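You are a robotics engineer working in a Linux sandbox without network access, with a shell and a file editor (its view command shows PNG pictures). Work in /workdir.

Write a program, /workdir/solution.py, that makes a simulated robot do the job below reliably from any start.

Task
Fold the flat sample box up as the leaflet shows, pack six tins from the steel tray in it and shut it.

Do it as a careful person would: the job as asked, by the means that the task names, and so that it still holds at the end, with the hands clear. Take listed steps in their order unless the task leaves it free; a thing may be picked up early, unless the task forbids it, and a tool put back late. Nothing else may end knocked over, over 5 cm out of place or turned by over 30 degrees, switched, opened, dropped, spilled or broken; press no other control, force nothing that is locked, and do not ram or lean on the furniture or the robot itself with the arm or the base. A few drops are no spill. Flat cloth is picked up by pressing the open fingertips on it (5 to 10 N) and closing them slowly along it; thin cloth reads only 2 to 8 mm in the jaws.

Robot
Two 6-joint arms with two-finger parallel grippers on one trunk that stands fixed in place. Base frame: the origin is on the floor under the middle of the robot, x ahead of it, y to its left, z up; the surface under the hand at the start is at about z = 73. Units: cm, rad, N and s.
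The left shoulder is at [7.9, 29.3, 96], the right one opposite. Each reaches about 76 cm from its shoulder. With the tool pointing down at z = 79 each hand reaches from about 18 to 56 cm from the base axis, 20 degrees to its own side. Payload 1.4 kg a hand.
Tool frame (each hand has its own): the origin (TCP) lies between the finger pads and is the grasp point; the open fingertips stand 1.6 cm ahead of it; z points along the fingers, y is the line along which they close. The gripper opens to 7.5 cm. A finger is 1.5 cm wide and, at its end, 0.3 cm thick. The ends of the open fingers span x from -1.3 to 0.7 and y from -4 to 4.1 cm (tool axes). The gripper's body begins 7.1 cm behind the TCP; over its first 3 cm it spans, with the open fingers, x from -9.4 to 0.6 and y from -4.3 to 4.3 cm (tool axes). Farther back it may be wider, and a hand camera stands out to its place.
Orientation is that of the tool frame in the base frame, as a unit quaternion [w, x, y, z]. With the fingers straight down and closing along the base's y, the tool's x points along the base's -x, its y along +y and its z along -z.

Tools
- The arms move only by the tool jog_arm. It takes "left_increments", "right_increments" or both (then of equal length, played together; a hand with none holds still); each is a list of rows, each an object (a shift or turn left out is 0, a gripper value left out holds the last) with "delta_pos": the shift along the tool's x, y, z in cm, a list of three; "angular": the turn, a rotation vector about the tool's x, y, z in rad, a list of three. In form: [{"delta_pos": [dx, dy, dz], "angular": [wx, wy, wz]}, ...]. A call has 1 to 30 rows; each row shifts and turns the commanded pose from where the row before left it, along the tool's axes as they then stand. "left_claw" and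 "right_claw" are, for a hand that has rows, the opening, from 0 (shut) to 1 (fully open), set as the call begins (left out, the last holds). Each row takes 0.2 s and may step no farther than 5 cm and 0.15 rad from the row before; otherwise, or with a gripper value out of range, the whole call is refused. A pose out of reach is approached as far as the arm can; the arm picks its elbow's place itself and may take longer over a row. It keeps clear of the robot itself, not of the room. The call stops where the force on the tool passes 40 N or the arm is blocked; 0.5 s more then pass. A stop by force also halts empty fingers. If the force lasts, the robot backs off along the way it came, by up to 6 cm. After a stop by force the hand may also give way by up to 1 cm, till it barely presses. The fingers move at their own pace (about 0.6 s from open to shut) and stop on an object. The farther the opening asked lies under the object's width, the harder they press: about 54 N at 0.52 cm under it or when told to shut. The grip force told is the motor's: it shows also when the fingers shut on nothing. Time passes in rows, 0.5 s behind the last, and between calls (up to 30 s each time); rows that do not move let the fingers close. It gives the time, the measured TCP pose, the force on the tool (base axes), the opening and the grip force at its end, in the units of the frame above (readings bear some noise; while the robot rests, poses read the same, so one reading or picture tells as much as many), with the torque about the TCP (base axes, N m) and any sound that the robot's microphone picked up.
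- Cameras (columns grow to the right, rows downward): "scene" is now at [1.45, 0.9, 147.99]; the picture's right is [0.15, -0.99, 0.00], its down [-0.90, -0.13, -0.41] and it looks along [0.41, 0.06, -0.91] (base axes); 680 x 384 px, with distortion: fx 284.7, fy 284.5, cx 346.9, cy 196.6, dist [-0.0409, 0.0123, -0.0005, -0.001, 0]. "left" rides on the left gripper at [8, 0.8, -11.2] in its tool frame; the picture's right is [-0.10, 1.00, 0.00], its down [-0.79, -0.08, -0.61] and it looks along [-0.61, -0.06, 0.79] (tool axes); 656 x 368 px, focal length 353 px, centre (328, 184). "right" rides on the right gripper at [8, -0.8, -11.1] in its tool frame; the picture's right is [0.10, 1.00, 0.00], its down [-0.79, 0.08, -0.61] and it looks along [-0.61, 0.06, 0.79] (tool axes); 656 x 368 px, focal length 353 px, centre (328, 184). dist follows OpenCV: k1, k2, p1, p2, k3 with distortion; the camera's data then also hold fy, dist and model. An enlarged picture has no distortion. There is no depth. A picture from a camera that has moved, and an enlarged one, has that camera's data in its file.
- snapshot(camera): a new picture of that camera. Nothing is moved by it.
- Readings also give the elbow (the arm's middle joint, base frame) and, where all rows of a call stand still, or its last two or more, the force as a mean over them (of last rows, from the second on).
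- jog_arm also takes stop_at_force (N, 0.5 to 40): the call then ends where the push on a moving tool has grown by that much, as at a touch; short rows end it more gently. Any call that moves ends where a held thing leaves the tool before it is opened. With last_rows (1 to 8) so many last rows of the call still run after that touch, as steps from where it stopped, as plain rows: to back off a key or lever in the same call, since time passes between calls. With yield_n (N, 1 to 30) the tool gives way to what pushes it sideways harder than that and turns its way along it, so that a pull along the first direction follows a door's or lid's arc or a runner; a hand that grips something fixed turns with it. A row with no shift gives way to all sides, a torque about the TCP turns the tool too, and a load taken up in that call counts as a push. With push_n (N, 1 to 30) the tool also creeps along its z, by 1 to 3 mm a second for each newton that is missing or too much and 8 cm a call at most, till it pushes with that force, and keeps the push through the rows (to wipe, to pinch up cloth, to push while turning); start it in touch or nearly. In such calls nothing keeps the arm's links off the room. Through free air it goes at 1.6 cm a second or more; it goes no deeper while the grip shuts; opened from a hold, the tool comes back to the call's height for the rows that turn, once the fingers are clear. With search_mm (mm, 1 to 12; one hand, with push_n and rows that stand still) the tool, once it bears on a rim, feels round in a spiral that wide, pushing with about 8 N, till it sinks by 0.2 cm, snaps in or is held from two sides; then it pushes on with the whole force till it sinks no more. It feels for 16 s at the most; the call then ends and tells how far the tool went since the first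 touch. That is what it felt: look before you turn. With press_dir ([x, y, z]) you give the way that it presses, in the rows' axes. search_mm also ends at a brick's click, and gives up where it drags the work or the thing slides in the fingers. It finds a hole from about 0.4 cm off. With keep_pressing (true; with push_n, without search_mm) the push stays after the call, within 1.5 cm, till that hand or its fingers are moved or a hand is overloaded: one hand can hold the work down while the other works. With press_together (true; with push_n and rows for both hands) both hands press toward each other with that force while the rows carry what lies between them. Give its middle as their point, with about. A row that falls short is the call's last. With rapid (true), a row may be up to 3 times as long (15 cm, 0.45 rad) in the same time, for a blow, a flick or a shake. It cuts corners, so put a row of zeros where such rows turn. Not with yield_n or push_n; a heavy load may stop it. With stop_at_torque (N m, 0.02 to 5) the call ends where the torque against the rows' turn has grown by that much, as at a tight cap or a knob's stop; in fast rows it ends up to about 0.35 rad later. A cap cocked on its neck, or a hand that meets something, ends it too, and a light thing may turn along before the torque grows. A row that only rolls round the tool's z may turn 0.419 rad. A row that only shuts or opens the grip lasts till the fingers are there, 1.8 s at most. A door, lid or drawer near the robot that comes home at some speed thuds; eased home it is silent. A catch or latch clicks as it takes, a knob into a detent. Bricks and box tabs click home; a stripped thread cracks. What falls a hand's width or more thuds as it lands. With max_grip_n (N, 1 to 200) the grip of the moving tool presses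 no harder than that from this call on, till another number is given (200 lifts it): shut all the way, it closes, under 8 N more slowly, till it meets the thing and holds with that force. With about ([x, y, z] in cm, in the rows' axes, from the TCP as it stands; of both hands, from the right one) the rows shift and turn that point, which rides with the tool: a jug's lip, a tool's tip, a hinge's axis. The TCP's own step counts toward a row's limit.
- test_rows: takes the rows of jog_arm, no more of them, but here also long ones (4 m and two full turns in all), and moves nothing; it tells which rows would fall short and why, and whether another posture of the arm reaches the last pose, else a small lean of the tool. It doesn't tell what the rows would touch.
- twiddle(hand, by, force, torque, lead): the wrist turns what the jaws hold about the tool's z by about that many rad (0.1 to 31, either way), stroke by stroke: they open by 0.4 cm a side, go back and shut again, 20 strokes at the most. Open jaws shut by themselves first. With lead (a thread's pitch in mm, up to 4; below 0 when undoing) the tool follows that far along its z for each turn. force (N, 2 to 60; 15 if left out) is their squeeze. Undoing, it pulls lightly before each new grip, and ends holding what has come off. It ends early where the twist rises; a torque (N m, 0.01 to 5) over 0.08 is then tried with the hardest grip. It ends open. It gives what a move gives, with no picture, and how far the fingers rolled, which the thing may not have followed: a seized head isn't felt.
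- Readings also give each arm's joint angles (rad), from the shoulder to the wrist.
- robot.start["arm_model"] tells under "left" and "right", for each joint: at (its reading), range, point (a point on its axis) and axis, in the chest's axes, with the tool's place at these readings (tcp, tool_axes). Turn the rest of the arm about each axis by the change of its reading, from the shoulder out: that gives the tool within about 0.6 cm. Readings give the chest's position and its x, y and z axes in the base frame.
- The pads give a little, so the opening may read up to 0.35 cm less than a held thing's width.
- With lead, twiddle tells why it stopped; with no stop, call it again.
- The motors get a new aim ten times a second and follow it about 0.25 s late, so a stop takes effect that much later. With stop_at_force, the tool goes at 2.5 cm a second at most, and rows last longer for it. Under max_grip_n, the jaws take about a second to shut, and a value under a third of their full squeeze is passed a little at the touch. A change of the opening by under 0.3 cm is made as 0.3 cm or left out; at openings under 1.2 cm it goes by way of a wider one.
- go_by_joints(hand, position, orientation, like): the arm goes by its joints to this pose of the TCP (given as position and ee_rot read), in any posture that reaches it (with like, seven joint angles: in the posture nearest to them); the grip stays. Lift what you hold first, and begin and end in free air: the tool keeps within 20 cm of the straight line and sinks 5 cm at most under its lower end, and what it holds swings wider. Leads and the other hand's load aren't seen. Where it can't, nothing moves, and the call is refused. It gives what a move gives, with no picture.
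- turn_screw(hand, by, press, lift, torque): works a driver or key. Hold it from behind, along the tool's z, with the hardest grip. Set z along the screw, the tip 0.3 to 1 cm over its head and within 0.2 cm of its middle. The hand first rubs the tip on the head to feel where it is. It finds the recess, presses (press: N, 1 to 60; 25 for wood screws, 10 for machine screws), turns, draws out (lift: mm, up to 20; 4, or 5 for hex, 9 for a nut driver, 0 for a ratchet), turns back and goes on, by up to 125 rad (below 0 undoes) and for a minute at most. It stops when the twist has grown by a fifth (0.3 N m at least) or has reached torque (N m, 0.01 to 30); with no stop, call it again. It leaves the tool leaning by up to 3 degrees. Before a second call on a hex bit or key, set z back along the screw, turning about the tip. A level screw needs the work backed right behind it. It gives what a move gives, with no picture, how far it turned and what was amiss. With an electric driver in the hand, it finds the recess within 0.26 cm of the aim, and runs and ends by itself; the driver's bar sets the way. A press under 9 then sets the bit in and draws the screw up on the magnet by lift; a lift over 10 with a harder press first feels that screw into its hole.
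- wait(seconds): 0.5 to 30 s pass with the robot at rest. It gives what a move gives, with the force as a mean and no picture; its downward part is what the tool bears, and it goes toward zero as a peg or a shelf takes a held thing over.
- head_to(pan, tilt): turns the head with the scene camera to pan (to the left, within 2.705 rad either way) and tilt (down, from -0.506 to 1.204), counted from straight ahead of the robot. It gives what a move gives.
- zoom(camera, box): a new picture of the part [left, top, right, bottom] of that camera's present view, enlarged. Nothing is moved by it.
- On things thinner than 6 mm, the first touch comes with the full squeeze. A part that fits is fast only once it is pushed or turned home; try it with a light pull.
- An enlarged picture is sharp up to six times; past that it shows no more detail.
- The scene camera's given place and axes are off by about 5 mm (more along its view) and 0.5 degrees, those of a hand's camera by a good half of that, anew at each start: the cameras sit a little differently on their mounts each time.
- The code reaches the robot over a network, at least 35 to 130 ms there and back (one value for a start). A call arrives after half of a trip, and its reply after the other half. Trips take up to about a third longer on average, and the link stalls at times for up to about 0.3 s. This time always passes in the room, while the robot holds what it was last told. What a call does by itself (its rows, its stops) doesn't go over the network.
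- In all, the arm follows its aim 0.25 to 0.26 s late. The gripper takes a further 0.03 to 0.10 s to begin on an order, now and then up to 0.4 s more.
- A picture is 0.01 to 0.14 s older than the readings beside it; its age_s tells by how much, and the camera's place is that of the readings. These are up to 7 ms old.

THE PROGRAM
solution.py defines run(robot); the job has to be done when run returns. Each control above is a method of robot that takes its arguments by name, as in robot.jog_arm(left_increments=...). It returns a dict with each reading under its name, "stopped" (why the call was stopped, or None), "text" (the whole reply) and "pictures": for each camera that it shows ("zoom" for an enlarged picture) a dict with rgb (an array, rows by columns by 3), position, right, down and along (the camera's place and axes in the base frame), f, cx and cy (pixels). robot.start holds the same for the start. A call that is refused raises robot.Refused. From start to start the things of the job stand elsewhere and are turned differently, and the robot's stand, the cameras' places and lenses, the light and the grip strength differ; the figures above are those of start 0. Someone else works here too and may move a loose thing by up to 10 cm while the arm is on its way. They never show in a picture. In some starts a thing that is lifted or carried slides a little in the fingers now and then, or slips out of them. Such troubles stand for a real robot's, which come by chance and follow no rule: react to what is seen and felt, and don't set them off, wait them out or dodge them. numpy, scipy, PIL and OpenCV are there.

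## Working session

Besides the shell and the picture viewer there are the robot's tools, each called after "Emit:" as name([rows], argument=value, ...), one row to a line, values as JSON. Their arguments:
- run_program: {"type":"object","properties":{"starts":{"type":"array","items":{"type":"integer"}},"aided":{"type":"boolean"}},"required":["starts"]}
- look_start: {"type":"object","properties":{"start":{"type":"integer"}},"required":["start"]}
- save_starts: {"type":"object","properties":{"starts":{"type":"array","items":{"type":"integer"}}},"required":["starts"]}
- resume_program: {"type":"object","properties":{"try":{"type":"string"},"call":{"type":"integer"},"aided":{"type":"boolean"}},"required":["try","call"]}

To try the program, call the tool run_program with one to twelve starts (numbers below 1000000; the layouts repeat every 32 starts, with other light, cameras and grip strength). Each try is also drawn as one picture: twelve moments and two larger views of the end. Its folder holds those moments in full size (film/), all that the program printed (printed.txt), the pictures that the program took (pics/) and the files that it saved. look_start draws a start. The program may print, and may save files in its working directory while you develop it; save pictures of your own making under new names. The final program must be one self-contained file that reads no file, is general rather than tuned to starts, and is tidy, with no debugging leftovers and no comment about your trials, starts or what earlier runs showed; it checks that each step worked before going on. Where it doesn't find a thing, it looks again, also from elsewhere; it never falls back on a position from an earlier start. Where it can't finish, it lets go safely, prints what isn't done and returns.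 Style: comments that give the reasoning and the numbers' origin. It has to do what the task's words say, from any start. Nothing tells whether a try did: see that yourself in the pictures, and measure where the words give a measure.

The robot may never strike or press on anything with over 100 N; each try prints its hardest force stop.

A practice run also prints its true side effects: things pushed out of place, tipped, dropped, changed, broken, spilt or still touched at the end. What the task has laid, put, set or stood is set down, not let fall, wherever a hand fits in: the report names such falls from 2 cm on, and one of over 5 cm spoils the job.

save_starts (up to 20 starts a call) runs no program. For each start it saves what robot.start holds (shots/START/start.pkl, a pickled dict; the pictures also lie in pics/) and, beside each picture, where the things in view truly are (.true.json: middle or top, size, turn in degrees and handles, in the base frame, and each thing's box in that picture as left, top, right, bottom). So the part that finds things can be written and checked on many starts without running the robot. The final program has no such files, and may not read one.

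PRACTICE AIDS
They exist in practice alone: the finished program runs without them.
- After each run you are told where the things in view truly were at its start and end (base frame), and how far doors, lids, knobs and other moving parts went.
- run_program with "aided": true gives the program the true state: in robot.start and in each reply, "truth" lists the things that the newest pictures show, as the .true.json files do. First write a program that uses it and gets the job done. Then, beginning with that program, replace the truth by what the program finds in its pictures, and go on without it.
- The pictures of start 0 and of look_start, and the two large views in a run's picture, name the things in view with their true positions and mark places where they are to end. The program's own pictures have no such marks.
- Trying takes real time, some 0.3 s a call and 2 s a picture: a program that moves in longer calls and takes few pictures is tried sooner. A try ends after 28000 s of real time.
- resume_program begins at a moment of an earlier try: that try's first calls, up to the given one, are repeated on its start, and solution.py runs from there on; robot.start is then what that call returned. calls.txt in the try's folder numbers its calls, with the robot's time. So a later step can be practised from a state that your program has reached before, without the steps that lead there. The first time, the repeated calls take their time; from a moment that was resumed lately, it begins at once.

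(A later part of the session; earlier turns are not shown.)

Emit:
run_program(starts=[128,129,131,133,134,137,139,140,147,150,156,157], aided=false)

```text
start 128: the program ran to its end; ended at 1293 s after 920 calls; force stops 1, the hardest at 40 N; side effects: none; picture: runs/075_start128/film.png
truly, at the start (base frame, cm): flat sample box middle [35.2, -18.1, 73.1], turned -163.0 degrees; tin middle [34.5, 10.6, 74.5], turned -73.0 degrees; flat sample box inside top [35.3, -18.3, 73.3], turned -163.0 degrees; tin middle [41.5, 7.7, 74.5], turned -50.0 degrees; tin middle [37.4, 17.7, 74.5], turned -27.0 degrees; tin middle [44.4, 14.7, 74.5], turned -4.0 degrees; tin middle [40.4, 24.7, 74.5], turned 19.0 degrees; tin middle [47.4, 21.7, 74.5], turned 42.0 degrees; flat sample box wall top middle [31.5, -5.8, 73.1], turned to -0.0 degrees (shut 90.0, open 0.0); flat sample box inner wall middle [30.7, -3.2, 73.1], turned to 0.0 degrees (shut 90.0, open 0.0); flat sample box front wall middle [32.3, -8.4, 73.1], turned to -0.0 degrees (shut 90.0, open 0.0); flat sample box right front ear middle [20.7, -11.8, 73.1], turned to -0.0 degrees (shut 90.0, open 0.0); flat sample box right side middle [23.6, -21.7, 73.1], turned to 0.0 degrees (shut 90.0, open 0.0); flat sample box left front ear middle [43.8, -4.8, 73.1], turned to -0.0 degrees (shut 90.0, open 0.0); flat sample box left side middle [46.8, -14.6, 73.1], turned to 0.0 degrees (shut 90.0, open 0.0); flat sample box back wall middle [38.2, -27.8, 73.1], turned to -0.0 degrees (shut 90.0, open 0.0)
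truly, at the end (base frame, cm): flat sample box middle [41.2, -21.2, 73.1], turned -177.0 degrees; tin middle [41.1, -24.5, 74.4], turned -2.0 degrees; flat sample box inside top [41.2, -21.3, 73.3], turned -177.0 degrees; tin middle [46.3, -23.6, 74.4], turned -58.0 degrees; tin middle [35.7, -18.9, 74.4], turned 33.0 degrees; tin middle [46.1, -17.9, 74.4], turned -2.0 degrees; tin middle [41.1, -18.5, 74.4], turned 9.0 degrees; tin middle [36.2, -24.5, 74.4], turned 149.0 degrees; flat sample box right back ear middle [34.7, -28.8, 75.6], turned to 89.5 degrees (shut 90.0, open 0.0); flat sample box back wall middle [41.6, -28.9, 75.6], turned to 88.6 degrees (shut 90.0, open 0.0); flat sample box right lid wing middle [32.1, -22.0, 75.8], turned to 92.7 degrees (shut 90.0, open 0.0); flat sample box right side middle [31.6, -21.6, 75.6], turned to 89.6 degrees (shut 90.0, open 0.0); flat sample box lid middle [41.2, -21.8, 77.7], turned to 94.0 degrees (shut 90.0, open 0.0); steel tray middle [40.9, 16.2, 73.6], turned -23.0 degrees; flat sample box left lid wing middle [50.3, -21.1, 75.8], turned to 93.5 degrees (shut 90.0, open 0.0); flat sample box right front ear middle [34.1, -14.2, 75.6], turned to 89.6 degrees (shut 90.0, open 0.0)
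truly, parts that move: flat sample box wall top turns from 90 (shut) to 0 (open) degrees: -0 at the start, -0.4 to 98.6 on the way, 89 at the end; flat sample box inner wall turns from 90 (shut) to 0 (open) degrees: 0 at the start, 0 to 110.2 on the way, 90.2 at the end; flat sample box front wall turns from 90 (shut) to 0 (open) degrees: -0 at the start, -2.2 to 102.7 on the way, 89.4 at the end; flat sample box right front ear turns from 90 (shut) to 0 (open) degrees: -0 at the start, -8.8 to 146.7 on the way, 89.6 at the end; flat sample box right side turns from 90 (shut) to 0 (open) degrees: 0 at the start, 0 to 140.4 on the way, 89.6 at the end; flat sample box left front ear turns from 90 (shut) to 0 (open) degrees: -0 at the start, -19.5 to 144.2 on the way, 89.6 at the end; flat sample box left side turns from 90 (shut) to 0 (open) degrees: 0 at the start, 0 to 145.5 on the way, 89.2 at the end; flat sample box back wall turns from 90 (shut) to 0 (open) degrees: -0 at the start, -1.8 to 90.7 on the way, 88.6 at the end
While raising the far side: stopped in row 8 (right hand): the force on the tool passed its limit at 40 N (the readings are from after the stop); the commanded pose is now the measured one.
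While doubling the front wall: the ears block the inner wall.
While doubling the front wall: the ears block the inner wall.
The box is folded, holds six tins and is shut.

start 129: the program ran to its end; ended at 1384 s after 974 calls; force stops 4, the hardest at 40 N; side effects: none; picture: runs/075_start129/film.png
truly, at the start (base frame, cm): flat sample box middle [46.2, -3.3, 73.1], turned 165.0 degrees; tin middle [37.8, 20.9, 74.5], turned 144.0 degrees; flat sample box inside top [46.2, -3.4, 73.3], turned 165.0 degrees; tin middle [45.3, 22.5, 74.5], turned 98.0 degrees; tin middle [51.2, 31.5, 74.5], turned 75.0 degrees; tin middle [36.3, 28.4, 74.5], turned 167.0 degrees; tin middle [52.7, 24.0, 74.5], turned 52.0 degrees; tin middle [43.7, 29.9, 74.5], turned 121.0 degrees; flat sample box right side middle [34.5, -0.1, 73.1], turned to 0.0 degrees (shut 90.0, open 0.0); flat sample box right back ear middle [31.9, -9.9, 73.1], turned to 0.0 degrees (shut 90.0, open 0.0); flat sample box right front ear middle [37.2, 9.8, 73.1], turned to -0.0 degrees (shut 90.0, open 0.0); flat sample box right lid wing middle [30.3, -19.8, 73.1], turned to 0.0 degrees (shut 90.0, open 0.0); flat sample box back wall middle [43.6, -13.1, 73.1], turned to -0.0 degrees (shut 90.0, open 0.0); flat sample box front wall middle [48.8, 6.5, 73.1], turned to -0.0 degrees (shut 90.0, open 0.0); flat sample box wall top middle [49.5, 9.2, 73.1], turned to -0.0 degrees (shut 90.0, open 0.0); steel tray middle [44.5, 26.2, 73.6], turned 102.0 degrees
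truly, at the end (base frame, cm): flat sample box middle [41.3, -21.0, 73.1], turned -175.0 degrees; tin middle [46.6, -23.7, 74.4], turned 42.0 degrees; flat sample box inside top [41.3, -21.1, 73.3], turned -175.0 degrees; tin middle [40.9, -24.1, 74.4], turned 20.0 degrees; tin middle [35.8, -25.1, 74.4], turned 157.0 degrees; tin middle [46.3, -17.5, 74.4], turned 170.0 degrees; tin middle [40.5, -18.1, 74.4], turned -90.0 degrees; tin middle [35.6, -19.0, 74.4], turned -154.0 degrees; flat sample box right back ear middle [35.0, -28.9, 75.6], turned to 89.5 degrees (shut 90.0, open 0.0); flat sample box back wall middle [41.9, -28.7, 75.6], turned to 87.6 degrees (shut 90.0, open 0.0); steel tray middle [44.5, 26.2, 73.6], turned 102.0 degrees; flat sample box right lid wing middle [32.3, -22.2, 75.8], turned to 94.5 degrees (shut 90.0, open 0.0); flat sample box lid middle [41.3, -21.7, 77.7], turned to 95.0 degrees (shut 90.0, open 0.0); flat sample box right side middle [31.7, -21.8, 75.6], turned to 89.7 degrees (shut 90.0, open 0.0); flat sample box left lid wing middle [50.4, -20.7, 75.8], turned to 93.7 degrees (shut 90.0, open 0.0); flat sample box wall top middle [40.7, -13.6, 78.0], turned to 91.9 degrees (shut 90.0, open 0.0)
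truly, parts that move: flat sample box right side turns from 90 (shut) to 0 (open) degrees: 0 at the start, 0 to 146.1 on the way, 89.7 at the end; flat sample box right back ear turns from 90 (shut) to 0 (open) degrees: 0 at the start, -20.3 to 172 on the way, 89.5 at the end; flat sample box right front ear turns from 90 (shut) to 0 (open) degrees: -0 at the start, -20.1 to 148.4 on the way, 89.6 at the end; flat sample box right lid wing turns from 90 (shut) to 0 (open) degrees: 0 at the start, 0 to 172 on the way, 94.5 at the end; flat sample box back wall turns from 90 (shut) to 0 (open) degrees: -0 at the start, -1.4 to 90.6 on the way, 87.6 at the end; flat sample box front wall turns from 90 (shut) to 0 (open) degrees: -0 at the start, -1.8 to 104 on the way, 89.4 at the end; flat sample box wall top turns from 90 (shut) to 0 (open) degrees: -0 at the start, -0.4 to 105.2 on the way, 91.9 at the end; flat sample box lid flap turns from 90 (shut) to 0 (open) degrees: 0 at the start, 0 to 109.7 on the way, 84.6 at the end
While raising the near side: stopped in row 2 (right hand): the force on the tool passed its limit at 40 N (the readings are from after the stop); the commanded pose is now the measured one.
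While raising the near side: stopped in row 1 (right hand): the force on the tool passed its limit at 40 N (the readings are from after the stop); the commanded pose is now the measured one.
While raising the far side: stopped in row 2 (right hand): the force on the tool passed its limit at 40 N (the readings are from after the stop); the commanded pose is now the measured one.
While raising the far side: stopped in row 8 (right hand): the force on the tool passed its limit at 40 N (the readings are from after the stop); the commanded pose is now the measured one.
While doubling the front wall: the ears block the inner wall.
The box is folded, holds six tins and is shut.

start 131: the program ran to its end; ended at 1338 s after 912 calls; force stops 2, the hardest at 43 N; side effects: none; picture: runs/075_start131/film.png
truly, at the start (base frame, cm): flat sample box middle [48.9, -10.0, 73.1], turned -178.0 degrees; tin middle [56.9, 20.7, 74.5], turned -114.0 degrees; flat sample box inside top [48.9, -10.1, 73.3], turned -178.0 degrees; tin middle [62.4, 15.5, 74.5], turned -68.0 degrees; tin middle [67.6, 21.0, 74.5], turned -91.0 degrees; tin middle [51.3, 25.9, 74.5], turned -160.0 degrees; tin middle [62.1, 26.2, 74.5], turned -137.0 degrees; tin middle [56.6, 31.4, 74.5], turned 177.0 degrees; flat sample box right front ear middle [36.4, -0.1, 73.1], turned to -0.0 degrees (shut 90.0, open 0.0); flat sample box right side middle [36.8, -10.4, 73.1], turned to 0.0 degrees (shut 90.0, open 0.0); flat sample box right back ear middle [37.1, -20.4, 73.1], turned to 0.0 degrees (shut 90.0, open 0.0); flat sample box front wall middle [48.5, 0.2, 73.1], turned to -0.0 degrees (shut 90.0, open 0.0); flat sample box wall top middle [48.5, 3.0, 73.1],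 turned to -0.0 degrees (shut 90.0, open 0.0); flat sample box inner wall middle [48.4, 5.7, 73.1], turned to 0.0 degrees (shut 90.0, open 0.0); flat sample box back wall middle [49.2, -20.1, 73.1], turned to -0.0 degrees (shut 90.0, open 0.0); flat sample box right lid wing middle [38.5, -30.3, 73.1], turned to 0.0 degrees (shut 90.0, open 0.0)
truly, at the end (base frame, cm): flat sample box middle [41.8, -17.5, 73.1], turned -175.0 degrees; tin middle [46.6, -20.2, 74.4], turned 127.0 degrees; flat sample box inside top [41.8, -17.6, 73.3], turned -175.0 degrees; tin middle [41.2, -21.1, 74.4], turned 47.0 degrees; tin middle [36.3, -21.4, 74.4], turned 133.0 degrees; tin middle [41.5, -15.1, 74.4], turned 133.0 degrees; tin middle [46.9, -14.8, 74.4], turned -110.0 degrees; tin middle [36.1, -15.4, 74.4], turned 82.0 degrees; flat sample box right back ear middle [35.6, -25.4, 75.6], turned to 89.4 degrees (shut 90.0, open 0.0); flat sample box back wall middle [42.5, -25.2, 75.6], turned to 87.7 degrees (shut 90.0, open 0.0); flat sample box right lid wing middle [32.7, -18.8, 75.8], turned to 92.7 degrees (shut 90.0, open 0.0); flat sample box lid middle [41.8, -18.2, 77.7], turned to 94.9 degrees (shut 90.0, open 0.0); flat sample box right side middle [32.1, -18.4, 75.6], turned to 89.7 degrees (shut 90.0, open 0.0); flat sample box left lid wing middle [50.8, -17.1, 75.8], turned to 93.8 degrees (shut 90.0, open 0.0); flat sample box left side middle [51.4, -16.6, 75.6], turned to 89.7 degrees (shut 90.0, open 0.0); steel tray middle [59.5, 23.4, 73.6], turned -133.0 degrees
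truly, parts that move: flat sample box right front ear turns from 90 (shut) to 0 (open) degrees: -0 at the start, -10 to 142 on the way, 89.6 at the end; flat sample box right side turns from 90 (shut) to 0 (open) degrees: 0 at the start, 0 to 140.5 on the way, 89.7 at the end; flat sample box right back ear turns from 90 (shut) to 0 (open) degrees: 0 at the start, -10 to 172 on the way, 89.4 at the end; flat sample box front wall turns from 90 (shut) to 0 (open) degrees: -0 at the start, -2 to 93.5 on the way, 89.4 at the end; flat sample box wall top turns from 90 (shut) to 0 (open) degrees: -0 at the start, -0.4 to 98.7 on the way, 93.9 at the end; flat sample box inner wall turns from 90 (shut) to 0 (open) degrees: 0 at the start, -0.8 to 109.5 on the way, 85.3 at the end; flat sample box back wall turns from 90 (shut) to 0 (open) degrees: -0 at the start, -1.5 to 90.6 on the way, 87.7 at the end; flat sample box right lid wing turns from 90 (shut) to 0 (open) degrees: 0 at the start, 0 to 170.2 on the way, 92.7 at the end
While raising the near side: stopped in row 2 (right hand): the force on the tool passed its limit at 40 N (the readings are from after the stop); the commanded pose is now the measured one.
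While folding the far front ear in: a pose was out of reach.
While doubling the front wall: stopped in row 7 (right hand): the force on the tool passed its limit at 43 N (the readings are from after the stop); the commanded pose is now the measured one.
While packing the tins: a tin is not where it was.
The box is folded, holds six tins and is shut.

start 133: the program ran to its end; ended at 1214 s after 833 calls; force stops 0; side effects: none; picture: runs/075_start133/film.png
truly, at the start (base frame, cm): flat sample box middle [41.0, -16.2, 73.1], turned 173.0 degrees; tin middle [45.8, 25.3, 74.5], turned 147.0 degrees; flat sample box inside top [41.0, -16.4, 73.3], turned 173.0 degrees; tin middle [53.4, 24.4, 74.5], turned 124.0 degrees; tin middle [51.7, 9.3, 74.5], turned -144.0 degrees; tin middle [52.5, 16.9, 74.5], turned 170.0 degrees; tin middle [44.2, 10.2, 74.5], turned -121.0 degrees; tin middle [45.0, 17.7, 74.5], turned -167.0 degrees; flat sample box right side middle [29.0, -14.8, 73.1], turned to 0.0 degrees (shut 90.0, open 0.0); flat sample box right front ear middle [30.2, -4.6, 73.1], turned to -0.0 degrees (shut 90.0, open 0.0); steel tray middle [48.8, 17.3, 73.6], turned 174.0 degrees; flat sample box front wall middle [42.2, -6.2, 73.1], turned to -0.0 degrees (shut 90.0, open 0.0); flat sample box wall top middle [42.5, -3.4, 73.1], turned to -0.0 degrees (shut 90.0, open 0.0); flat sample box right back ear middle [27.8, -24.8, 73.1], turned to 0.0 degrees (shut 90.0, open 0.0); flat sample box inner wall middle [42.9, -0.7, 73.1], turned to -0.0 degrees (shut 90.0, open 0.0); flat sample box back wall middle [39.8, -26.3, 73.1], turned to -0.0 degrees (shut 90.0, open 0.0)
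truly, at the end (base frame, cm): flat sample box middle [39.1, -20.5, 73.1], turned -178.0 degrees; tin middle [39.2, -24.2, 74.4], turned -179.0 degrees; flat sample box inside top [39.2, -20.7, 73.3], turned -178.0 degrees; tin middle [44.3, -23.6, 74.4], turned -163.0 degrees; tin middle [33.6, -24.8, 74.4], turned 35.0 degrees; tin middle [44.0, -17.6, 74.4], turned 108.0 degrees; tin middle [38.7, -18.3, 74.4], turned 127.0 degrees; tin middle [33.2, -18.8, 74.4], turned 172.0 degrees; flat sample box right back ear middle [32.6, -28.1, 75.6], turned to 89.7 degrees (shut 90.0, open 0.0); flat sample box back wall middle [39.5, -28.3, 75.6], turned to 87.6 degrees (shut 90.0, open 0.0); flat sample box lid middle [39.2, -21.2, 77.7], turned to 95.0 degrees (shut 90.0, open 0.0); flat sample box right lid wing middle [30.1, -21.4, 75.8], turned to 94.5 degrees (shut 90.0, open 0.0); flat sample box right side middle [29.5, -20.9, 75.6], turned to 89.7 degrees (shut 90.0, open 0.0); steel tray middle [48.8, 17.3, 73.6], turned 174.0 degrees; flat sample box left lid wing middle [48.2, -20.6, 75.8], turned to 95.1 degrees (shut 90.0, open 0.0); flat sample box left side middle [48.8, -20.1, 75.6], turned to 89.7 degrees (shut 90.0, open 0.0)
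truly, parts that move: flat sample box right side turns from 90 (shut) to 0 (open) degrees: 0 at the start, 0 to 146.1 on the way, 89.7 at the end; flat sample box right front ear turns from 90 (shut) to 0 (open) degrees: -0 at the start, -19.7 to 142.4 on the way, 89.6 at the end; flat sample box front wall turns from 90 (shut) to 0 (open) degrees: -0 at the start, -1 to 93.6 on the way, 89.4 at the end; flat sample box wall top turns from 90 (shut) to 0 (open) degrees: -0 at the start, -0.6 to 95.7 on the way, 87 at the end; flat sample box right back ear turns from 90 (shut) to 0 (open) degrees: 0 at the start, -19.9 to 172 on the way, 89.7 at the end; flat sample box inner wall turns from 90 (shut) to 0 (open) degrees: -0 at the start, -0 to 123.8 on the way, 92.3 at the end; flat sample box back wall turns from 90 (shut) to 0 (open) degrees: -0 at the start, -1.5 to 90.6 on the way, 87.6 at the end; flat sample box lid flap turns from 90 (shut) to 0 (open) degrees: 0 at the start, 0 to 112 on the way, 84.6 at the end
The box is folded, holds six tins and is shut.

start 134: the program ran to its end; ended at 1277 s after 885 calls; force stops 0; side effects: none; picture: runs/075_start134/film.png
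truly, at the start (base frame, cm): flat sample box middle [42.6, -9.8, 73.1], turned 174.0 degrees; tin middle [56.7, 31.0, 74.5], turned 122.0 degrees; tin middle [65.7, 25.2, 74.5], turned 53.0 degrees; tin middle [49.3, 29.3, 74.5], turned 168.0 degrees; tin middle [50.9, 21.9, 74.5], turned 145.0 degrees; tin middle [64.1, 32.6, 74.5], turned 76.0 degrees; tin middle [58.3, 23.6, 74.5], turned 99.0 degrees; flat sample box right front ear middle [31.6, 1.6, 73.1], turned to -0.0 degrees (shut 90.0, open 0.0); flat sample box right side middle [30.5, -8.6, 73.1], turned to -0.0 degrees (shut 90.0, open 0.0); flat sample box right back ear middle [29.6, -18.6, 73.1], turned to 0.0 degrees (shut 90.0, open 0.0); flat sample box front wall middle [43.6, 0.3, 73.1], turned to -0.0 degrees (shut 90.0, open 0.0); flat sample box wall top middle [43.9, 3.1, 73.1], turned to -0.0 degrees (shut 90.0, open 0.0); flat sample box inner wall middle [44.1, 5.8, 73.1], turned to -0.0 degrees (shut 90.0, open 0.0); flat sample box back wall middle [41.6, -19.8, 73.1], turned to -0.0 degrees (shut 90.0, open 0.0); steel tray middle [57.5, 27.3, 73.6], turned 103.0 degrees; flat sample box right lid wing middle [29.6, -28.6, 73.1], turned to 0.0 degrees (shut 90.0, open 0.0)
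truly, at the end (base frame, cm): flat sample box middle [37.9, -18.2, 73.1], turned -178.0 degrees; tin middle [32.2, -21.8, 74.4], turned 137.0 degrees; tin middle [42.9, -14.9, 74.4], turned 3.0 degrees; tin middle [37.4, -15.6, 74.4], turned 0.0 degrees; tin middle [32.2, -16.0, 74.4], turned 15.0 degrees; flat sample box right back ear middle [31.3, -25.8, 75.6], turned to 89.5 degrees (shut 90.0, open 0.0); flat sample box back wall middle [38.2, -25.9, 75.6], turned to 87.6 degrees (shut 90.0, open 0.0); flat sample box lid middle [37.9, -18.9, 77.7], turned to 95.0 degrees (shut 90.0, open 0.0); flat sample box right lid wing middle [28.8, -19.0, 75.8], turned to 91.9 degrees (shut 90.0, open 0.0); flat sample box right side middle [28.2, -18.6, 75.6], turned to 89.7 degrees (shut 90.0, open 0.0); steel tray middle [57.5, 27.3, 73.6], turned 103.0 degrees; flat sample box left lid wing middle [46.9, -18.3, 75.8], turned to 95.3 degrees (shut 90.0, open 0.0); flat sample box left side middle [47.5, -17.8, 75.6], turned to 89.7 degrees (shut 90.0, open 0.0); flat sample box wall top middle [37.6, -10.8, 78.0], turned to 91.1 degrees (shut 90.0, open 0.0); flat sample box right front ear middle [30.8, -11.1, 75.6], turned to 89.6 degrees (shut 90.0, open 0.0); flat sample box lid flap middle [37.6, -11.6, 75.4], turned to 83.1 degrees (shut 90.0, open 0.0)
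truly, parts that move: flat sample box right front ear turns from 90 (shut) to 0 (open) degrees: -0 at the start, -22.3 to 142.8 on the way, 89.6 at the end; flat sample box right side turns from 90 (shut) to 0 (open) degrees: -0 at the start, -0 to 147.1 on the way, 89.7 at the end; flat sample box right back ear turns from 90 (shut) to 0 (open) degrees: 0 at the start, -22.5 to 168.4 on the way, 89.5 at the end; flat sample box front wall turns from 90 (shut) to 0 (open) degrees: -0 at the start, -2.4 to 93 on the way, 89.5 at the end; flat sample box wall top turns from 90 (shut) to 0 (open) degrees: -0 at the start, -0.5 to 103.3 on the way, 91.1 at the end; flat sample box inner wall turns from 90 (shut) to 0 (open) degrees: -0 at the start, -0 to 110.4 on the way, 89.4 at the end; flat sample box back wall turns from 90 (shut) to 0 (open) degrees: -0 at the start, -1.4 to 90.6 on the way, 87.6 at the end; flat sample box right lid wing turns from 90 (shut) to 0 (open) degrees: 0 at the start, 0 to 170.1 on the way, 91.9 at the end
While pressing the far back ear home: nothing to press on.
The box is folded, holds six tins and is shut.

start 137: the program ran to its end; ended at 1237 s after 850 calls; force stops 1, the hardest at 40 N; side effects: none; picture: runs/075_start137/film.png
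truly, at the start (base frame, cm): flat sample box middle [38.7, -15.8, 73.1], turned -158.0 degrees; tin middle [39.0, 19.3, 74.5], turned -158.0 degrees; flat sample box inside top [38.7, -16.0, 73.3], turned -158.0 degrees; tin middle [38.6, 26.9, 74.5], turned 156.0 degrees; tin middle [46.2, 27.2, 74.5], turned 133.0 degrees; tin middle [46.9, 12.0, 74.5], turned -135.0 degrees; tin middle [46.6, 19.6, 74.5], turned 179.0 degrees; tin middle [39.3, 11.7, 74.5], turned -112.0 degrees; steel tray middle [42.8, 19.4, 73.6], turned -177.0 degrees; flat sample box inner wall middle [32.9, -1.3, 73.1], turned to 0.0 degrees (shut 90.0, open 0.0); flat sample box wall top middle [33.9, -3.8, 73.1], turned to -0.0 degrees (shut 90.0, open 0.0); flat sample box right front ear middle [23.6, -10.7, 73.1], turned to -0.0 degrees (shut 90.0, open 0.0); flat sample box front wall middle [34.9, -6.4, 73.1], turned to -0.0 degrees (shut 90.0, open 0.0); flat sample box right side middle [27.4, -20.3, 73.1], turned to 0.0 degrees (shut 90.0, open 0.0); flat sample box left front ear middle [46.1, -1.8, 73.1], turned to -0.0 degrees (shut 90.0, open 0.0); flat sample box left side middle [49.9, -11.3, 73.1], turned to 0.0 degrees (shut 90.0, open 0.0)
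truly, at the end (base frame, cm): flat sample box middle [39.8, -22.6, 73.1], turned -178.0 degrees; tin middle [34.8, -26.5, 74.4], turned 76.0 degrees; flat sample box inside top [39.8, -22.8, 73.3], turned -178.0 degrees; tin middle [44.8, -25.5, 74.4], turned 161.0 degrees; tin middle [39.7, -26.1, 74.4], turned -131.0 degrees; tin middle [45.0, -19.4, 74.4], turned 147.0 degrees; tin middle [39.6, -20.0, 74.4], turned -176.0 degrees; tin middle [33.9, -20.2, 74.4], turned -156.0 degrees; flat sample box right back ear middle [33.2, -30.2, 75.6], turned to 89.7 degrees (shut 90.0, open 0.0); flat sample box back wall middle [40.1, -30.4, 75.6], turned to 87.6 degrees (shut 90.0, open 0.0); flat sample box right lid wing middle [30.7, -23.5, 75.8], turned to 92.0 degrees (shut 90.0, open 0.0); flat sample box lid middle [39.8, -23.3, 77.7], turned to 95.0 degrees (shut 90.0, open 0.0); flat sample box right side middle [30.1, -23.0, 75.6], turned to 89.7 degrees (shut 90.0, open 0.0); flat sample box left back ear middle [47.0, -29.7, 75.6], turned to 89.7 degrees (shut 90.0, open 0.0); steel tray middle [42.7, 19.4, 73.6], turned -177.0 degrees; flat sample box left lid wing middle [48.8, -22.8, 75.8], turned to 96.0 degrees (shut 90.0, open 0.0)
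truly, parts that move: flat sample box inner wall turns from 90 (shut) to 0 (open) degrees: 0 at the start, 0 to 111.5 on the way, 85.5 at the end; flat sample box wall top turns from 90 (shut) to 0 (open) degrees: -0 at the start, -0.4 to 103.4 on the way, 93.7 at the end; flat sample box right front ear turns from 90 (shut) to 0 (open) degrees: -0 at the start, -17.8 to 142.8 on the way, 89.6 at the end; flat sample box front wall turns from 90 (shut) to 0 (open) degrees: -0 at the start, -1.3 to 93.4 on the way, 89.4 at the end; flat sample box right side turns from 90 (shut) to 0 (open) degrees: 0 at the start, 0 to 145.2 on the way, 89.7 at the end; flat sample box left front ear turns from 90 (shut) to 0 (open) degrees: -0 at the start, -21.8 to 141.5 on the way, 89.6 at the end; flat sample box left side turns from 90 (shut) to 0 (open) degrees: 0 at the start, 0 to 146.6 on the way, 89.7 at the end; flat sample box right lid wing turns from 90 (shut) to 0 (open) degrees: 0 at the start, 0 to 171.6 on the way, 92 at the end
While raising the far side: stopped in row 2 (right hand): the force on the tool passed its limit at 40 N (the readings are from after the stop); the commanded pose is now the measured one.
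The box is folded, holds six tins and is shut.

start 139: the program ran to its end; ended at 1393 s after 948 calls; force stops 0; side effects: none; picture: runs/075_start139/film.png
truly, at the start (base frame, cm): flat sample box middle [33.4, -8.3, 73.1], turned -167.0 degrees; tin middle [25.6, 28.1, 74.5], turned 103.0 degrees; flat sample box inside top [33.5, -8.5, 73.3], turned -167.0 degrees; tin middle [29.3, 34.7, 74.5], turned 126.0 degrees; tin middle [35.9, 31.0, 74.5], turned 80.0 degrees; tin middle [42.6, 27.3, 74.5], turned 34.0 degrees; tin middle [38.9, 20.7, 74.5], turned 11.0 degrees; tin middle [32.3, 24.4, 74.5], turned 57.0 degrees; flat sample box front wall middle [31.1, 1.6, 73.1], turned to -0.0 degrees (shut 90.0, open 0.0); flat sample box wall top middle [30.5, 4.3, 73.1], turned to -0.0 degrees (shut 90.0, open 0.0); flat sample box inner wall middle [29.8, 6.9, 73.1], turned to 0.0 degrees (shut 90.0, open 0.0); flat sample box right front ear middle [19.3, -1.1, 73.1], turned to -0.0 degrees (shut 90.0, open 0.0); steel tray middle [34.1, 27.7, 73.6], turned 61.0 degrees; flat sample box right side middle [21.7, -11.1, 73.1], turned to 0.0 degrees (shut 90.0, open 0.0); flat sample box left front ear middle [42.9, 4.5, 73.1], turned to -0.0 degrees (shut 90.0, open 0.0); flat sample box left side middle [45.2, -5.5, 73.1], turned to 0.0 degrees (shut 90.0, open 0.0)
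truly, at the end (base frame, cm): flat sample box middle [41.1, -19.5, 73.1], turned -176.0 degrees; tin middle [46.7, -22.2, 74.4], turned -7.0 degrees; flat sample box inside top [41.1, -19.7, 73.3], turned -176.0 degrees; tin middle [40.9, -23.0, 74.4], turned -88.0 degrees; tin middle [36.1, -23.2, 74.4], turned 56.0 degrees; tin middle [45.8, -16.1, 74.4], turned 162.0 degrees; tin middle [41.0, -17.1, 74.4], turned 37.0 degrees; tin middle [35.2, -17.4, 74.4], turned 70.0 degrees; steel tray middle [34.1, 27.7, 73.6], turned 61.0 degrees; flat sample box right back ear middle [34.6, -27.3, 75.6], turned to 89.4 degrees (shut 90.0, open 0.0); flat sample box back wall middle [41.6, -27.3, 75.6], turned to 87.6 degrees (shut 90.0, open 0.0); flat sample box right lid wing middle [32.0, -20.6, 75.8], turned to 93.7 degrees (shut 90.0, open 0.0); flat sample box lid middle [41.1, -20.2, 77.7], turned to 95.0 degrees (shut 90.0, open 0.0); flat sample box right side middle [31.4, -20.1, 75.6], turned to 89.7 degrees (shut 90.0, open 0.0); flat sample box left lid wing middle [50.1, -19.4, 75.8], turned to 95.6 degrees (shut 90.0, open 0.0); flat sample box left side middle [50.7, -18.9, 75.6], turned to 89.7 degrees (shut 90.0, open 0.0)
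truly, parts that move: flat sample box front wall turns from 90 (shut) to 0 (open) degrees: -0 at the start, -1.2 to 93.6 on the way, 89.4 at the end; flat sample box wall top turns from 90 (shut) to 0 (open) degrees: -0 at the start, -0.5 to 104.6 on the way, 92.9 at the end; flat sample box inner wall turns from 90 (shut) to 0 (open) degrees: 0 at the start, -1.7 to 108.6 on the way, 86.2 at the end; flat sample box right front ear turns from 90 (shut) to 0 (open) degrees: -0 at the start, -17.3 to 142.3 on the way, 89.6 at the end; flat sample box right side turns from 90 (shut) to 0 (open) degrees: 0 at the start, 0 to 144.4 on the way, 89.7 at the end; flat sample box left front ear turns from 90 (shut) to 0 (open) degrees: -0 at the start, -21.8 to 141.7 on the way, 89.6 at the end; flat sample box left side turns from 90 (shut) to 0 (open) degrees: 0 at the start, 0 to 146.5 on the way, 89.7 at the end; flat sample box lid flap turns from 90 (shut) to 0 (open) degrees: 0 at the start, 0 to 113.3 on the way, 84.6 at the end
While pressing the far back ear home: nothing to press on.
While pressing the far back ear home: nothing to press on.
The box is folded, holds six tins and is shut.

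start 140: the program ran to its end; ended at 1276 s after 863 calls; force stops 1, the hardest at 40 N; side effects: none; picture: runs/075_start140/film.png
truly, at the start (base frame, cm): flat sample box middle [47.9, -20.1, 73.1], turned -178.0 degrees; tin middle [58.6, 20.4, 74.5], turned -35.0 degrees; flat sample box inside top [47.9, -20.3, 73.3], turned -178.0 degrees; tin middle [45.5, 9.6, 74.5], turned -104.0 degrees; tin middle [60.3, 13.0, 74.5], turned -12.0 degrees; tin middle [43.8, 17.0, 74.5], turned -127.0 degrees; tin middle [51.2, 18.7, 74.5], turned -81.0 degrees; tin middle [52.9, 11.3, 74.5], turned -58.0 degrees; flat sample box right front ear middle [35.4, -10.4, 73.1], turned to -0.0 degrees (shut 90.0, open 0.0); flat sample box right side middle [35.7, -20.6, 73.1], turned to 0.0 degrees (shut 90.0, open 0.0); flat sample box wall top middle [47.3, -7.2, 73.1], turned to -0.0 degrees (shut 90.0, open 0.0); flat sample box front wall middle [47.5, -10.0, 73.1], turned to -0.0 degrees (shut 90.0, open 0.0); flat sample box inner wall middle [47.2, -4.5, 73.1], turned to -0.0 degrees (shut 90.0, open 0.0); flat sample box right back ear middle [36.2, -30.7, 73.1], turned to 0.0 degrees (shut 90.0, open 0.0); tasting cup middle [55.5, 76.0, 76.3], turned -90.0 degrees; flat sample box back wall middle [48.3, -30.2, 73.1], turned to -0.0 degrees (shut 90.0, open 0.0)
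truly, at the end (base frame, cm): flat sample box middle [38.8, -21.2, 73.1], turned -174.0 degrees; tin middle [33.1, -25.5, 74.4], turned -34.0 degrees; flat sample box inside top [38.8, -21.4, 73.3], turned -174.0 degrees; tin middle [43.6, -17.9, 74.4], turned 74.0 degrees; tin middle [38.1, -18.8, 74.4], turned 86.0 degrees; tin middle [32.7, -19.5, 74.4], turned -118.0 degrees; flat sample box right back ear middle [32.6, -29.1, 75.6], turned to 91.4 degrees (shut 90.0, open 0.0); flat sample box back wall middle [39.5, -29.0, 75.6], turned to 87.9 degrees (shut 90.0, open 0.0); flat sample box lid middle [38.8, -21.9, 77.7], turned to 94.8 degrees (shut 90.0, open 0.0); flat sample box right lid wing middle [29.7, -22.6, 75.8], turned to 91.4 degrees (shut 90.0, open 0.0); flat sample box right side middle [29.2, -22.2, 75.6], turned to 89.8 degrees (shut 90.0, open 0.0); flat sample box left lid wing middle [47.9, -20.8, 75.8], turned to 92.5 degrees (shut 90.0, open 0.0); flat sample box left side middle [48.4, -20.3, 75.6], turned to 89.8 degrees (shut 90.0, open 0.0); flat sample box wall top middle [38.0, -13.9, 78.0], turned to 94.6 degrees (shut 90.0, open 0.0); flat sample box right front ear middle [31.3, -14.6, 75.6], turned to 89.6 degrees (shut 90.0, open 0.0); flat sample box lid flap middle [38.1, -14.7, 75.4], turned to 84.9 degrees (shut 90.0, open 0.0)
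truly, parts that move: flat sample box right front ear turns from 90 (shut) to 0 (open) degrees: -0 at the start, -7.3 to 142.8 on the way, 89.6 at the end; flat sample box right side turns from 90 (shut) to 0 (open) degrees: 0 at the start, 0 to 140.3 on the way, 89.8 at the end; flat sample box wall top turns from 90 (shut) to 0 (open) degrees: -0 at the start, -0.4 to 106.2 on the way, 94.6 at the end; flat sample box front wall turns from 90 (shut) to 0 (open) degrees: -0 at the start, -2.8 to 94.5 on the way, 89.5 at the end; flat sample box inner wall turns from 90 (shut) to 0 (open) degrees: -0 at the start, -0.1 to 111.5 on the way, 84.6 at the end; flat sample box right back ear turns from 90 (shut) to 0 (open) degrees: 0 at the start, -7.4 to 172 on the way, 91.4 at the end; flat sample box back wall turns from 90 (shut) to 0 (open) degrees: -0 at the start, -1.8 to 90.6 on the way, 87.9 at the end; flat sample box right lid wing turns from 90 (shut) to 0 (open) degrees: 0 at the start, 0 to 171 on the way, 91.4 at the end
While raising the far side: stopped in row 8 (right hand): the force on the tool passed its limit at 40 N (the readings are from after the stop); the commanded pose is now the measured one.
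While folding the near back ear in: the jaws have missed the card.
While doubling the front wall: nothing to press on.
The box is folded, holds six tins and is shut.

start 147: the program ran to its end; ended at 1444 s after 985 calls; force stops 1, the hardest at 40 N; side effects: none; picture: runs/075_start147/film.png
truly, at the start (base frame, cm): flat sample box middle [44.5, -16.5, 73.1], turned 153.0 degrees; tin middle [63.3, 21.3, 74.5], turned 86.0 degrees; flat sample box inside top [44.4, -16.6, 73.3], turned 153.0 degrees; tin middle [52.6, 21.2, 74.5], turned 155.0 degrees; tin middle [58.0, 15.9, 74.5], turned 132.0 degrees; tin middle [57.9, 26.6, 74.5], turned 109.0 degrees; tin middle [47.3, 15.8, 74.5], turned -159.0 degrees; tin middle [52.7, 10.4, 74.5], turned 178.0 degrees; flat sample box right side middle [33.7, -10.9, 73.1], turned to 0.0 degrees (shut 90.0, open 0.0); flat sample box right back ear middle [29.1, -19.9, 73.1], turned to 0.0 degrees (shut 90.0, open 0.0); flat sample box right front ear middle [38.5, -1.8, 73.1], turned to -0.0 degrees (shut 90.0, open 0.0); flat sample box right lid wing middle [25.4, -29.2, 73.1], turned to 0.0 degrees (shut 90.0, open 0.0); flat sample box back wall middle [39.8, -25.5, 73.1], turned to -0.0 degrees (shut 90.0, open 0.0); flat sample box front wall middle [49.2, -7.5, 73.1], turned to -0.0 degrees (shut 90.0, open 0.0); flat sample box wall top middle [50.4, -5.0, 73.1], turned to -0.0 degrees (shut 90.0, open 0.0); flat sample box lid middle [35.4, -34.0, 73.1], turned to -0.0 degrees (shut 90.0, open 0.0)
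truly, at the end (base frame, cm): flat sample box middle [40.6, -20.9, 73.1], turned -175.0 degrees; tin middle [46.2, -23.8, 74.4], turned -7.0 degrees; flat sample box inside top [40.7, -21.1, 73.3], turned -175.0 degrees; tin middle [40.7, -23.9, 74.4], turned -86.0 degrees; tin middle [35.3, -25.0, 74.4], turned -23.0 degrees; tin middle [46.1, -18.0, 74.4], turned 57.0 degrees; tin middle [40.5, -18.7, 74.4], turned -74.0 degrees; tin middle [34.9, -19.2, 74.4], turned 89.0 degrees; flat sample box right back ear middle [34.4, -28.9, 75.6], turned to 89.5 degrees (shut 90.0, open 0.0); flat sample box back wall middle [41.3, -28.6, 75.6], turned to 89.1 degrees (shut 90.0, open 0.0); flat sample box right lid wing middle [31.7, -22.1, 75.8], turned to 94.6 degrees (shut 90.0, open 0.0); flat sample box right side middle [31.0, -21.8, 75.6], turned to 89.5 degrees (shut 90.0, open 0.0); flat sample box lid middle [40.7, -21.5, 77.7], turned to 93.5 degrees (shut 90.0, open 0.0); flat sample box left lid wing middle [49.8, -20.4, 75.8], turned to 91.9 degrees (shut 90.0, open 0.0); flat sample box left side middle [50.3, -20.0, 75.6], turned to 89.5 degrees (shut 90.0, open 0.0); flat sample box right front ear middle [33.3, -14.2, 75.6], turned to 89.6 degrees (shut 90.0, open 0.0)
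truly, parts that move: flat sample box right side turns from 90 (shut) to 0 (open) degrees: 0 at the start, 0 to 145.3 on the way, 89.5 at the end; flat sample box right back ear turns from 90 (shut) to 0 (open) degrees: 0 at the start, -18.2 to 172 on the way, 89.5 at the end; flat sample box right front ear turns from 90 (shut) to 0 (open) degrees: -0 at the start, -18 to 142.6 on the way, 89.6 at the end; flat sample box right lid wing turns from 90 (shut) to 0 (open) degrees: 0 at the start, 0 to 172 on the way, 94.6 at the end; flat sample box back wall turns from 90 (shut) to 0 (open) degrees: -0 at the start, -1.3 to 90.6 on the way, 89.1 at the end; flat sample box front wall turns from 90 (shut) to 0 (open) degrees: -0 at the start, -1.6 to 93.1 on the way, 89.4 at the end; flat sample box wall top turns from 90 (shut) to 0 (open) degrees: -0 at the start, -0.5 to 106.3 on the way, 92.6 at the end; flat sample box lid turns from 90 (shut) to 0 (open) degrees: -0 at the start, -0.2 to 93.5 on the way, 93.5 at the end
While raising the near side: stopped in row 1 (right hand): the force on the tool passed its limit at 40 N (the readings are from after the stop); the commanded pose is now the measured one.
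While pressing the far back ear home: nothing to press on.
While pressing the far back ear home: nothing to press on.
While pressing the far back ear home: the fingertips slip off the card.
While packing the tins: a tin is not where it was.
The box is folded, holds six tins and is shut.

start 150: the program ran to its end; ended at 1346 s after 903 calls; force stops 2, the hardest at 40 N; side effects: none; picture: runs/075_start150/film.png
truly, at the start (base frame, cm): flat sample box middle [42.2, -7.5, 73.1], turned 176.0 degrees; tin middle [56.8, 19.1, 74.5], turned -36.0 degrees; flat sample box inside top [42.2, -7.7, 73.3], turned 176.0 degrees; tin middle [50.8, 28.0, 74.5], turned -105.0 degrees; tin middle [49.4, 20.6, 74.5], turned -82.0 degrees; tin middle [43.4, 29.5, 74.5], turned -151.0 degrees; tin middle [41.9, 22.1, 74.5], turned -128.0 degrees; tin middle [58.3, 26.6, 74.5], turned -59.0 degrees; flat sample box right front ear middle [30.8, 3.5, 73.1], turned to -0.0 degrees (shut 90.0, open 0.0); flat sample box right side middle [30.1, -6.7, 73.1], turned to 0.0 degrees (shut 90.0, open 0.0); flat sample box right back ear middle [29.5, -16.8, 73.1], turned to 0.0 degrees (shut 90.0, open 0.0); flat sample box front wall middle [42.9, 2.6, 73.1], turned to -0.0 degrees (shut 90.0, open 0.0); flat sample box wall top middle [43.1, 5.3, 73.1], turned to -0.0 degrees (shut 90.0, open 0.0); flat sample box inner wall middle [43.3, 8.1, 73.1], turned to -0.0 degrees (shut 90.0, open 0.0); flat sample box back wall middle [41.5, -17.6, 73.1], turned to -0.0 degrees (shut 90.0, open 0.0); steel tray middle [50.1, 24.3, 73.6], turned -101.0 degrees
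truly, at the end (base frame, cm): flat sample box middle [41.3, -20.4, 73.1], turned -176.0 degrees; tin middle [41.2, -23.9, 74.4], turned -51.0 degrees; flat sample box inside top [41.3, -20.5, 73.3], turned -176.0 degrees; tin middle [46.7, -23.3, 74.4], turned 70.0 degrees; tin middle [36.0, -24.2, 74.4], turned 5.0 degrees; tin middle [46.4, -17.4, 74.4], turned 80.0 degrees; tin middle [41.2, -17.8, 74.4], turned 79.0 degrees; tin middle [35.7, -18.2, 74.4], turned -35.0 degrees; flat sample box right back ear middle [34.9, -28.2, 75.6], turned to 89.4 degrees (shut 90.0, open 0.0); flat sample box back wall middle [41.8, -28.1, 75.6], turned to 87.7 degrees (shut 90.0, open 0.0); flat sample box right lid wing middle [32.3, -21.5, 75.8], turned to 93.3 degrees (shut 90.0, open 0.0); steel tray middle [50.1, 24.3, 73.6], turned -101.0 degrees; flat sample box lid middle [41.4, -21.1, 77.7], turned to 94.9 degrees (shut 90.0, open 0.0); flat sample box right side middle [31.7, -21.0, 75.6], turned to 89.7 degrees (shut 90.0, open 0.0); flat sample box left back ear middle [48.7, -27.2, 75.6], turned to 89.4 degrees (shut 90.0, open 0.0); flat sample box left lid wing middle [50.4, -20.2, 75.8], turned to 93.6 degrees (shut 90.0, open 0.0)
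truly, parts that move: flat sample box right front ear turns from 90 (shut) to 0 (open) degrees: -0 at the start, -25 to 149.3 on the way, 89.6 at the end; flat sample box right side turns from 90 (shut) to 0 (open) degrees: 0 at the start, 0 to 147.9 on the way, 89.7 at the end; flat sample box right back ear turns from 90 (shut) to 0 (open) degrees: 0 at the start, -25.3 to 171.4 on the way, 89.4 at the end; flat sample box front wall turns from 90 (shut) to 0 (open) degrees: -0 at the start, -1.6 to 105.1 on the way, 89.4 at the end; flat sample box wall top turns from 90 (shut) to 0 (open) degrees: -0 at the start, -0.5 to 97.9 on the way, 92.9 at the end; flat sample box inner wall turns from 90 (shut) to 0 (open) degrees: -0 at the start, -0.1 to 110.1 on the way, 86.3 at the end; flat sample box back wall turns from 90 (shut) to 0 (open) degrees: -0 at the start, -1.2 to 90.6 on the way, 87.7 at the end; flat sample box lid flap turns from 90 (shut) to 0 (open) degrees: 0 at the start, 0 to 111.8 on the way, 84.8 at the end
While raising the near side: stopped in row 2 (right hand): the force on the tool passed its limit at 40 N (the readings are from after the stop); the commanded pose is now the measured one.
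While raising the far side: stopped in row 8 (right hand): the force on the tool passed its limit at 40 N (the readings are from after the stop); the commanded pose is now the measured one.
While doubling the front wall: the ears block the inner wall.
While packing the tins: a tin is not where it was.
The box is folded, holds six tins and is shut.

start 156: the program ran to its end; ended at 1194 s after 836 calls; force stops 0; side effects: none; picture: runs/075_start156/film.png
truly, at the start (base frame, cm): flat sample box middle [52.4, -24.7, 73.1], turned -174.0 degrees; tin middle [48.6, 11.5, 74.5], turned -157.0 degrees; flat sample box inside top [52.4, -24.9, 73.3], turned -174.0 degrees; tin middle [45.1, 18.3, 74.5], turned 157.0 degrees; tin middle [52.1, 4.8, 74.5], turned -111.0 degrees; tin middle [45.4, 1.3, 74.5], turned -88.0 degrees; tin middle [38.4, 14.7, 74.5], turned -180.0 degrees; tin middle [41.9, 8.0, 74.5], turned -134.0 degrees; steel tray middle [45.2, 9.8, 73.6], turned -153.0 degrees; flat sample box right front ear middle [39.2, -15.9, 73.1], turned to -0.0 degrees (shut 90.0, open 0.0); flat sample box right side middle [40.4, -26.1, 73.1], turned to 0.0 degrees (shut 90.0, open 0.0); flat sample box inner wall middle [50.7, -9.2, 73.1], turned to -0.0 degrees (shut 90.0, open 0.0); flat sample box wall top middle [51.0, -11.9, 73.1], turned to -0.0 degrees (shut 90.0, open 0.0); flat sample box front wall middle [51.3, -14.7, 73.1], turned to -0.0 degrees (shut 90.0, open 0.0); flat sample box right back ear middle [41.5, -36.1, 73.1], turned to 0.0 degrees (shut 90.0, open 0.0)
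truly, at the end (base frame, cm): flat sample box middle [41.0, -18.4, 73.1], turned -177.0 degrees; tin middle [35.9, -22.1, 74.4], turned 130.0 degrees; flat sample box inside top [41.0, -18.5, 73.3], turned -177.0 degrees; tin middle [40.9, -21.4, 74.4], turned -177.0 degrees; tin middle [46.3, -15.2, 74.4], turned 148.0 degrees; tin middle [46.2, -21.3, 74.4], turned -162.0 degrees; tin middle [39.8, -15.4, 74.4], turned 178.0 degrees; tin middle [35.1, -16.2, 74.4], turned 51.0 degrees; flat sample box right back ear middle [34.5, -26.1, 75.6], turned to 90.1 degrees (shut 90.0, open 0.0); flat sample box back wall middle [41.5, -26.1, 75.6], turned to 87.7 degrees (shut 90.0, open 0.0); flat sample box right lid wing middle [32.0, -19.3, 75.8], turned to 93.3 degrees (shut 90.0, open 0.0); flat sample box lid middle [41.1, -19.1, 77.7], turned to 94.9 degrees (shut 90.0, open 0.0); flat sample box right side middle [31.4, -18.9, 75.6], turned to 89.7 degrees (shut 90.0, open 0.0); steel tray middle [45.2, 9.8, 73.6], turned -153.0 degrees; flat sample box left lid wing middle [50.1, -18.3, 75.8], turned to 93.0 degrees (shut 90.0, open 0.0); flat sample box left side middle [50.7, -17.8, 75.6], turned to 89.7 degrees (shut 90.0, open 0.0)
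truly, parts that move: flat sample box right front ear turns from 90 (shut) to 0 (open) degrees: -0 at the start, -14.4 to 142.5 on the way, 89.6 at the end; flat sample box right side turns from 90 (shut) to 0 (open) degrees: 0 at the start, 0 to 143.3 on the way, 89.7 at the end; flat sample box inner wall turns from 90 (shut) to 0 (open) degrees: -0 at the start, -0.7 to 115.1 on the way, 86.5 at the end; flat sample box wall top turns from 90 (shut) to 0 (open) degrees: -0 at the start, -0.6 to 105.3 on the way, 92.7 at the end; flat sample box front wall turns from 90 (shut) to 0 (open) degrees: -0 at the start, -2.3 to 92.8 on the way, 89.4 at the end; flat sample box right back ear turns from 90 (shut) to 0 (open) degrees: 0 at the start, -14.6 to 172 on the way, 90.1 at the end; flat sample box right lid wing turns from 90 (shut) to 0 (open) degrees: 0 at the start, 0 to 171.6 on the way, 93.3 at the end; flat sample box lid turns from 90 (shut) to 0 (open) degrees: 0 at the start, -0.1 to 94.9 on the way, 94.9 at the end
While packing the tins: the tin came down on something.
The box is folded, holds six tins and is shut.

start 157: the program ran to its end; ended at 1351 s after 891 calls; force stops 0; side effects: none; picture: runs/075_start157/film.png
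truly, at the start (base frame, cm): flat sample box middle [51.6, -12.7, 73.1], turned 177.0 degrees; tin middle [62.4, 15.1, 74.5], turned -23.0 degrees; flat sample box inside top [51.6, -12.8, 73.3], turned 177.0 degrees; tin middle [62.1, 22.7, 74.5], turned -46.0 degrees; tin middle [47.2, 14.5, 74.5], turned -115.0 degrees; tin middle [54.8, 14.8, 74.5], turned -69.0 degrees; tin middle [54.5, 22.4, 74.5], turned -92.0 degrees; tin middle [46.9, 22.1, 74.5], turned -138.0 degrees; flat sample box right front ear middle [39.9, -1.9, 73.1], turned to -0.0 degrees (shut 90.0, open 0.0); flat sample box right side middle [39.5, -12.1, 73.1], turned to 0.0 degrees (shut 90.0, open 0.0); flat sample box right back ear middle [39.0, -22.2, 73.1], turned to 0.0 degrees (shut 90.0, open 0.0); flat sample box front wall middle [52.0, -2.5, 73.1], turned to -0.0 degrees (shut 90.0, open 0.0); flat sample box wall top middle [52.2, 0.2, 73.1], turned to -0.0 degrees (shut 90.0, open 0.0); flat sample box inner wall middle [52.3, 3.0, 73.1], turned to -0.0 degrees (shut 90.0, open 0.0); flat sample box back wall middle [51.1, -22.8, 73.1], turned to -0.0 degrees (shut 90.0, open 0.0); flat sample box right lid wing middle [39.6, -32.2, 73.1], turned to 0.0 degrees (shut 90.0, open 0.0)
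truly, at the end (base frame, cm): flat sample box middle [44.4, -20.7, 73.1], turned -166.0 degrees; tin middle [50.2, -22.3, 74.4], turned 94.0 degrees; flat sample box inside top [44.5, -20.9, 73.3], turned -166.0 degrees; tin middle [45.0, -23.4, 74.4], turned 127.0 degrees; tin middle [40.1, -25.2, 74.4], turned 115.0 degrees; tin middle [48.4, -16.6, 74.4], turned 52.0 degrees; tin middle [43.6, -17.8, 74.4], turned -122.0 degrees; tin middle [38.4, -19.5, 74.4], turned 33.0 degrees; flat sample box right back ear middle [39.5, -29.5, 75.6], turned to 89.4 degrees (shut 90.0, open 0.0); flat sample box right lid wing middle [35.7, -23.3, 75.8], turned to 94.5 degrees (shut 90.0, open 0.0); flat sample box back wall middle [46.3, -28.2, 75.6], turned to 87.6 degrees (shut 90.0, open 0.0); flat sample box right side middle [35.0, -23.0, 75.6], turned to 89.7 degrees (shut 90.0, open 0.0); flat sample box lid middle [44.6, -21.4, 77.7], turned to 95.0 degrees (shut 90.0, open 0.0); flat sample box left back ear middle [52.9, -26.2, 75.6], turned to 89.4 degrees (shut 90.0, open 0.0); flat sample box wall top middle [42.7, -13.6, 78.0], turned to 93.5 degrees (shut 90.0, open 0.0); steel tray middle [54.7, 18.6, 73.6], turned -88.0 degrees
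truly, parts that move: flat sample box right front ear turns from 90 (shut) to 0 (open) degrees: -0 at the start, -13.2 to 142.3 on the way, 89.6 at the end; flat sample box right side turns from 90 (shut) to 0 (open) degrees: 0 at the start, 0 to 142.4 on the way, 89.7 at the end; flat sample box right back ear turns from 90 (shut) to 0 (open) degrees: 0 at the start, -13.2 to 172 on the way, 89.4 at the end; flat sample box front wall turns from 90 (shut) to 0 (open) degrees: -0 at the start, -1.9 to 92.9 on the way, 89.4 at the end; flat sample box wall top turns from 90 (shut) to 0 (open) degrees: -0 at the start, -0.4 to 104.2 on the way, 93.5 at the end; flat sample box inner wall turns from 90 (shut) to 0 (open) degrees: -0 at the start, -0 to 108.3 on the way, 85.6 at the end; flat sample box back wall turns from 90 (shut) to 0 (open) degrees: -0 at the start, -1.4 to 90.6 on the way, 87.6 at the end; flat sample box right lid wing turns from 90 (shut) to 0 (open) degrees: 0 at the start, 0 to 172 on the way, 94.5 at the end
The box is folded, holds six tins and is shut.
```

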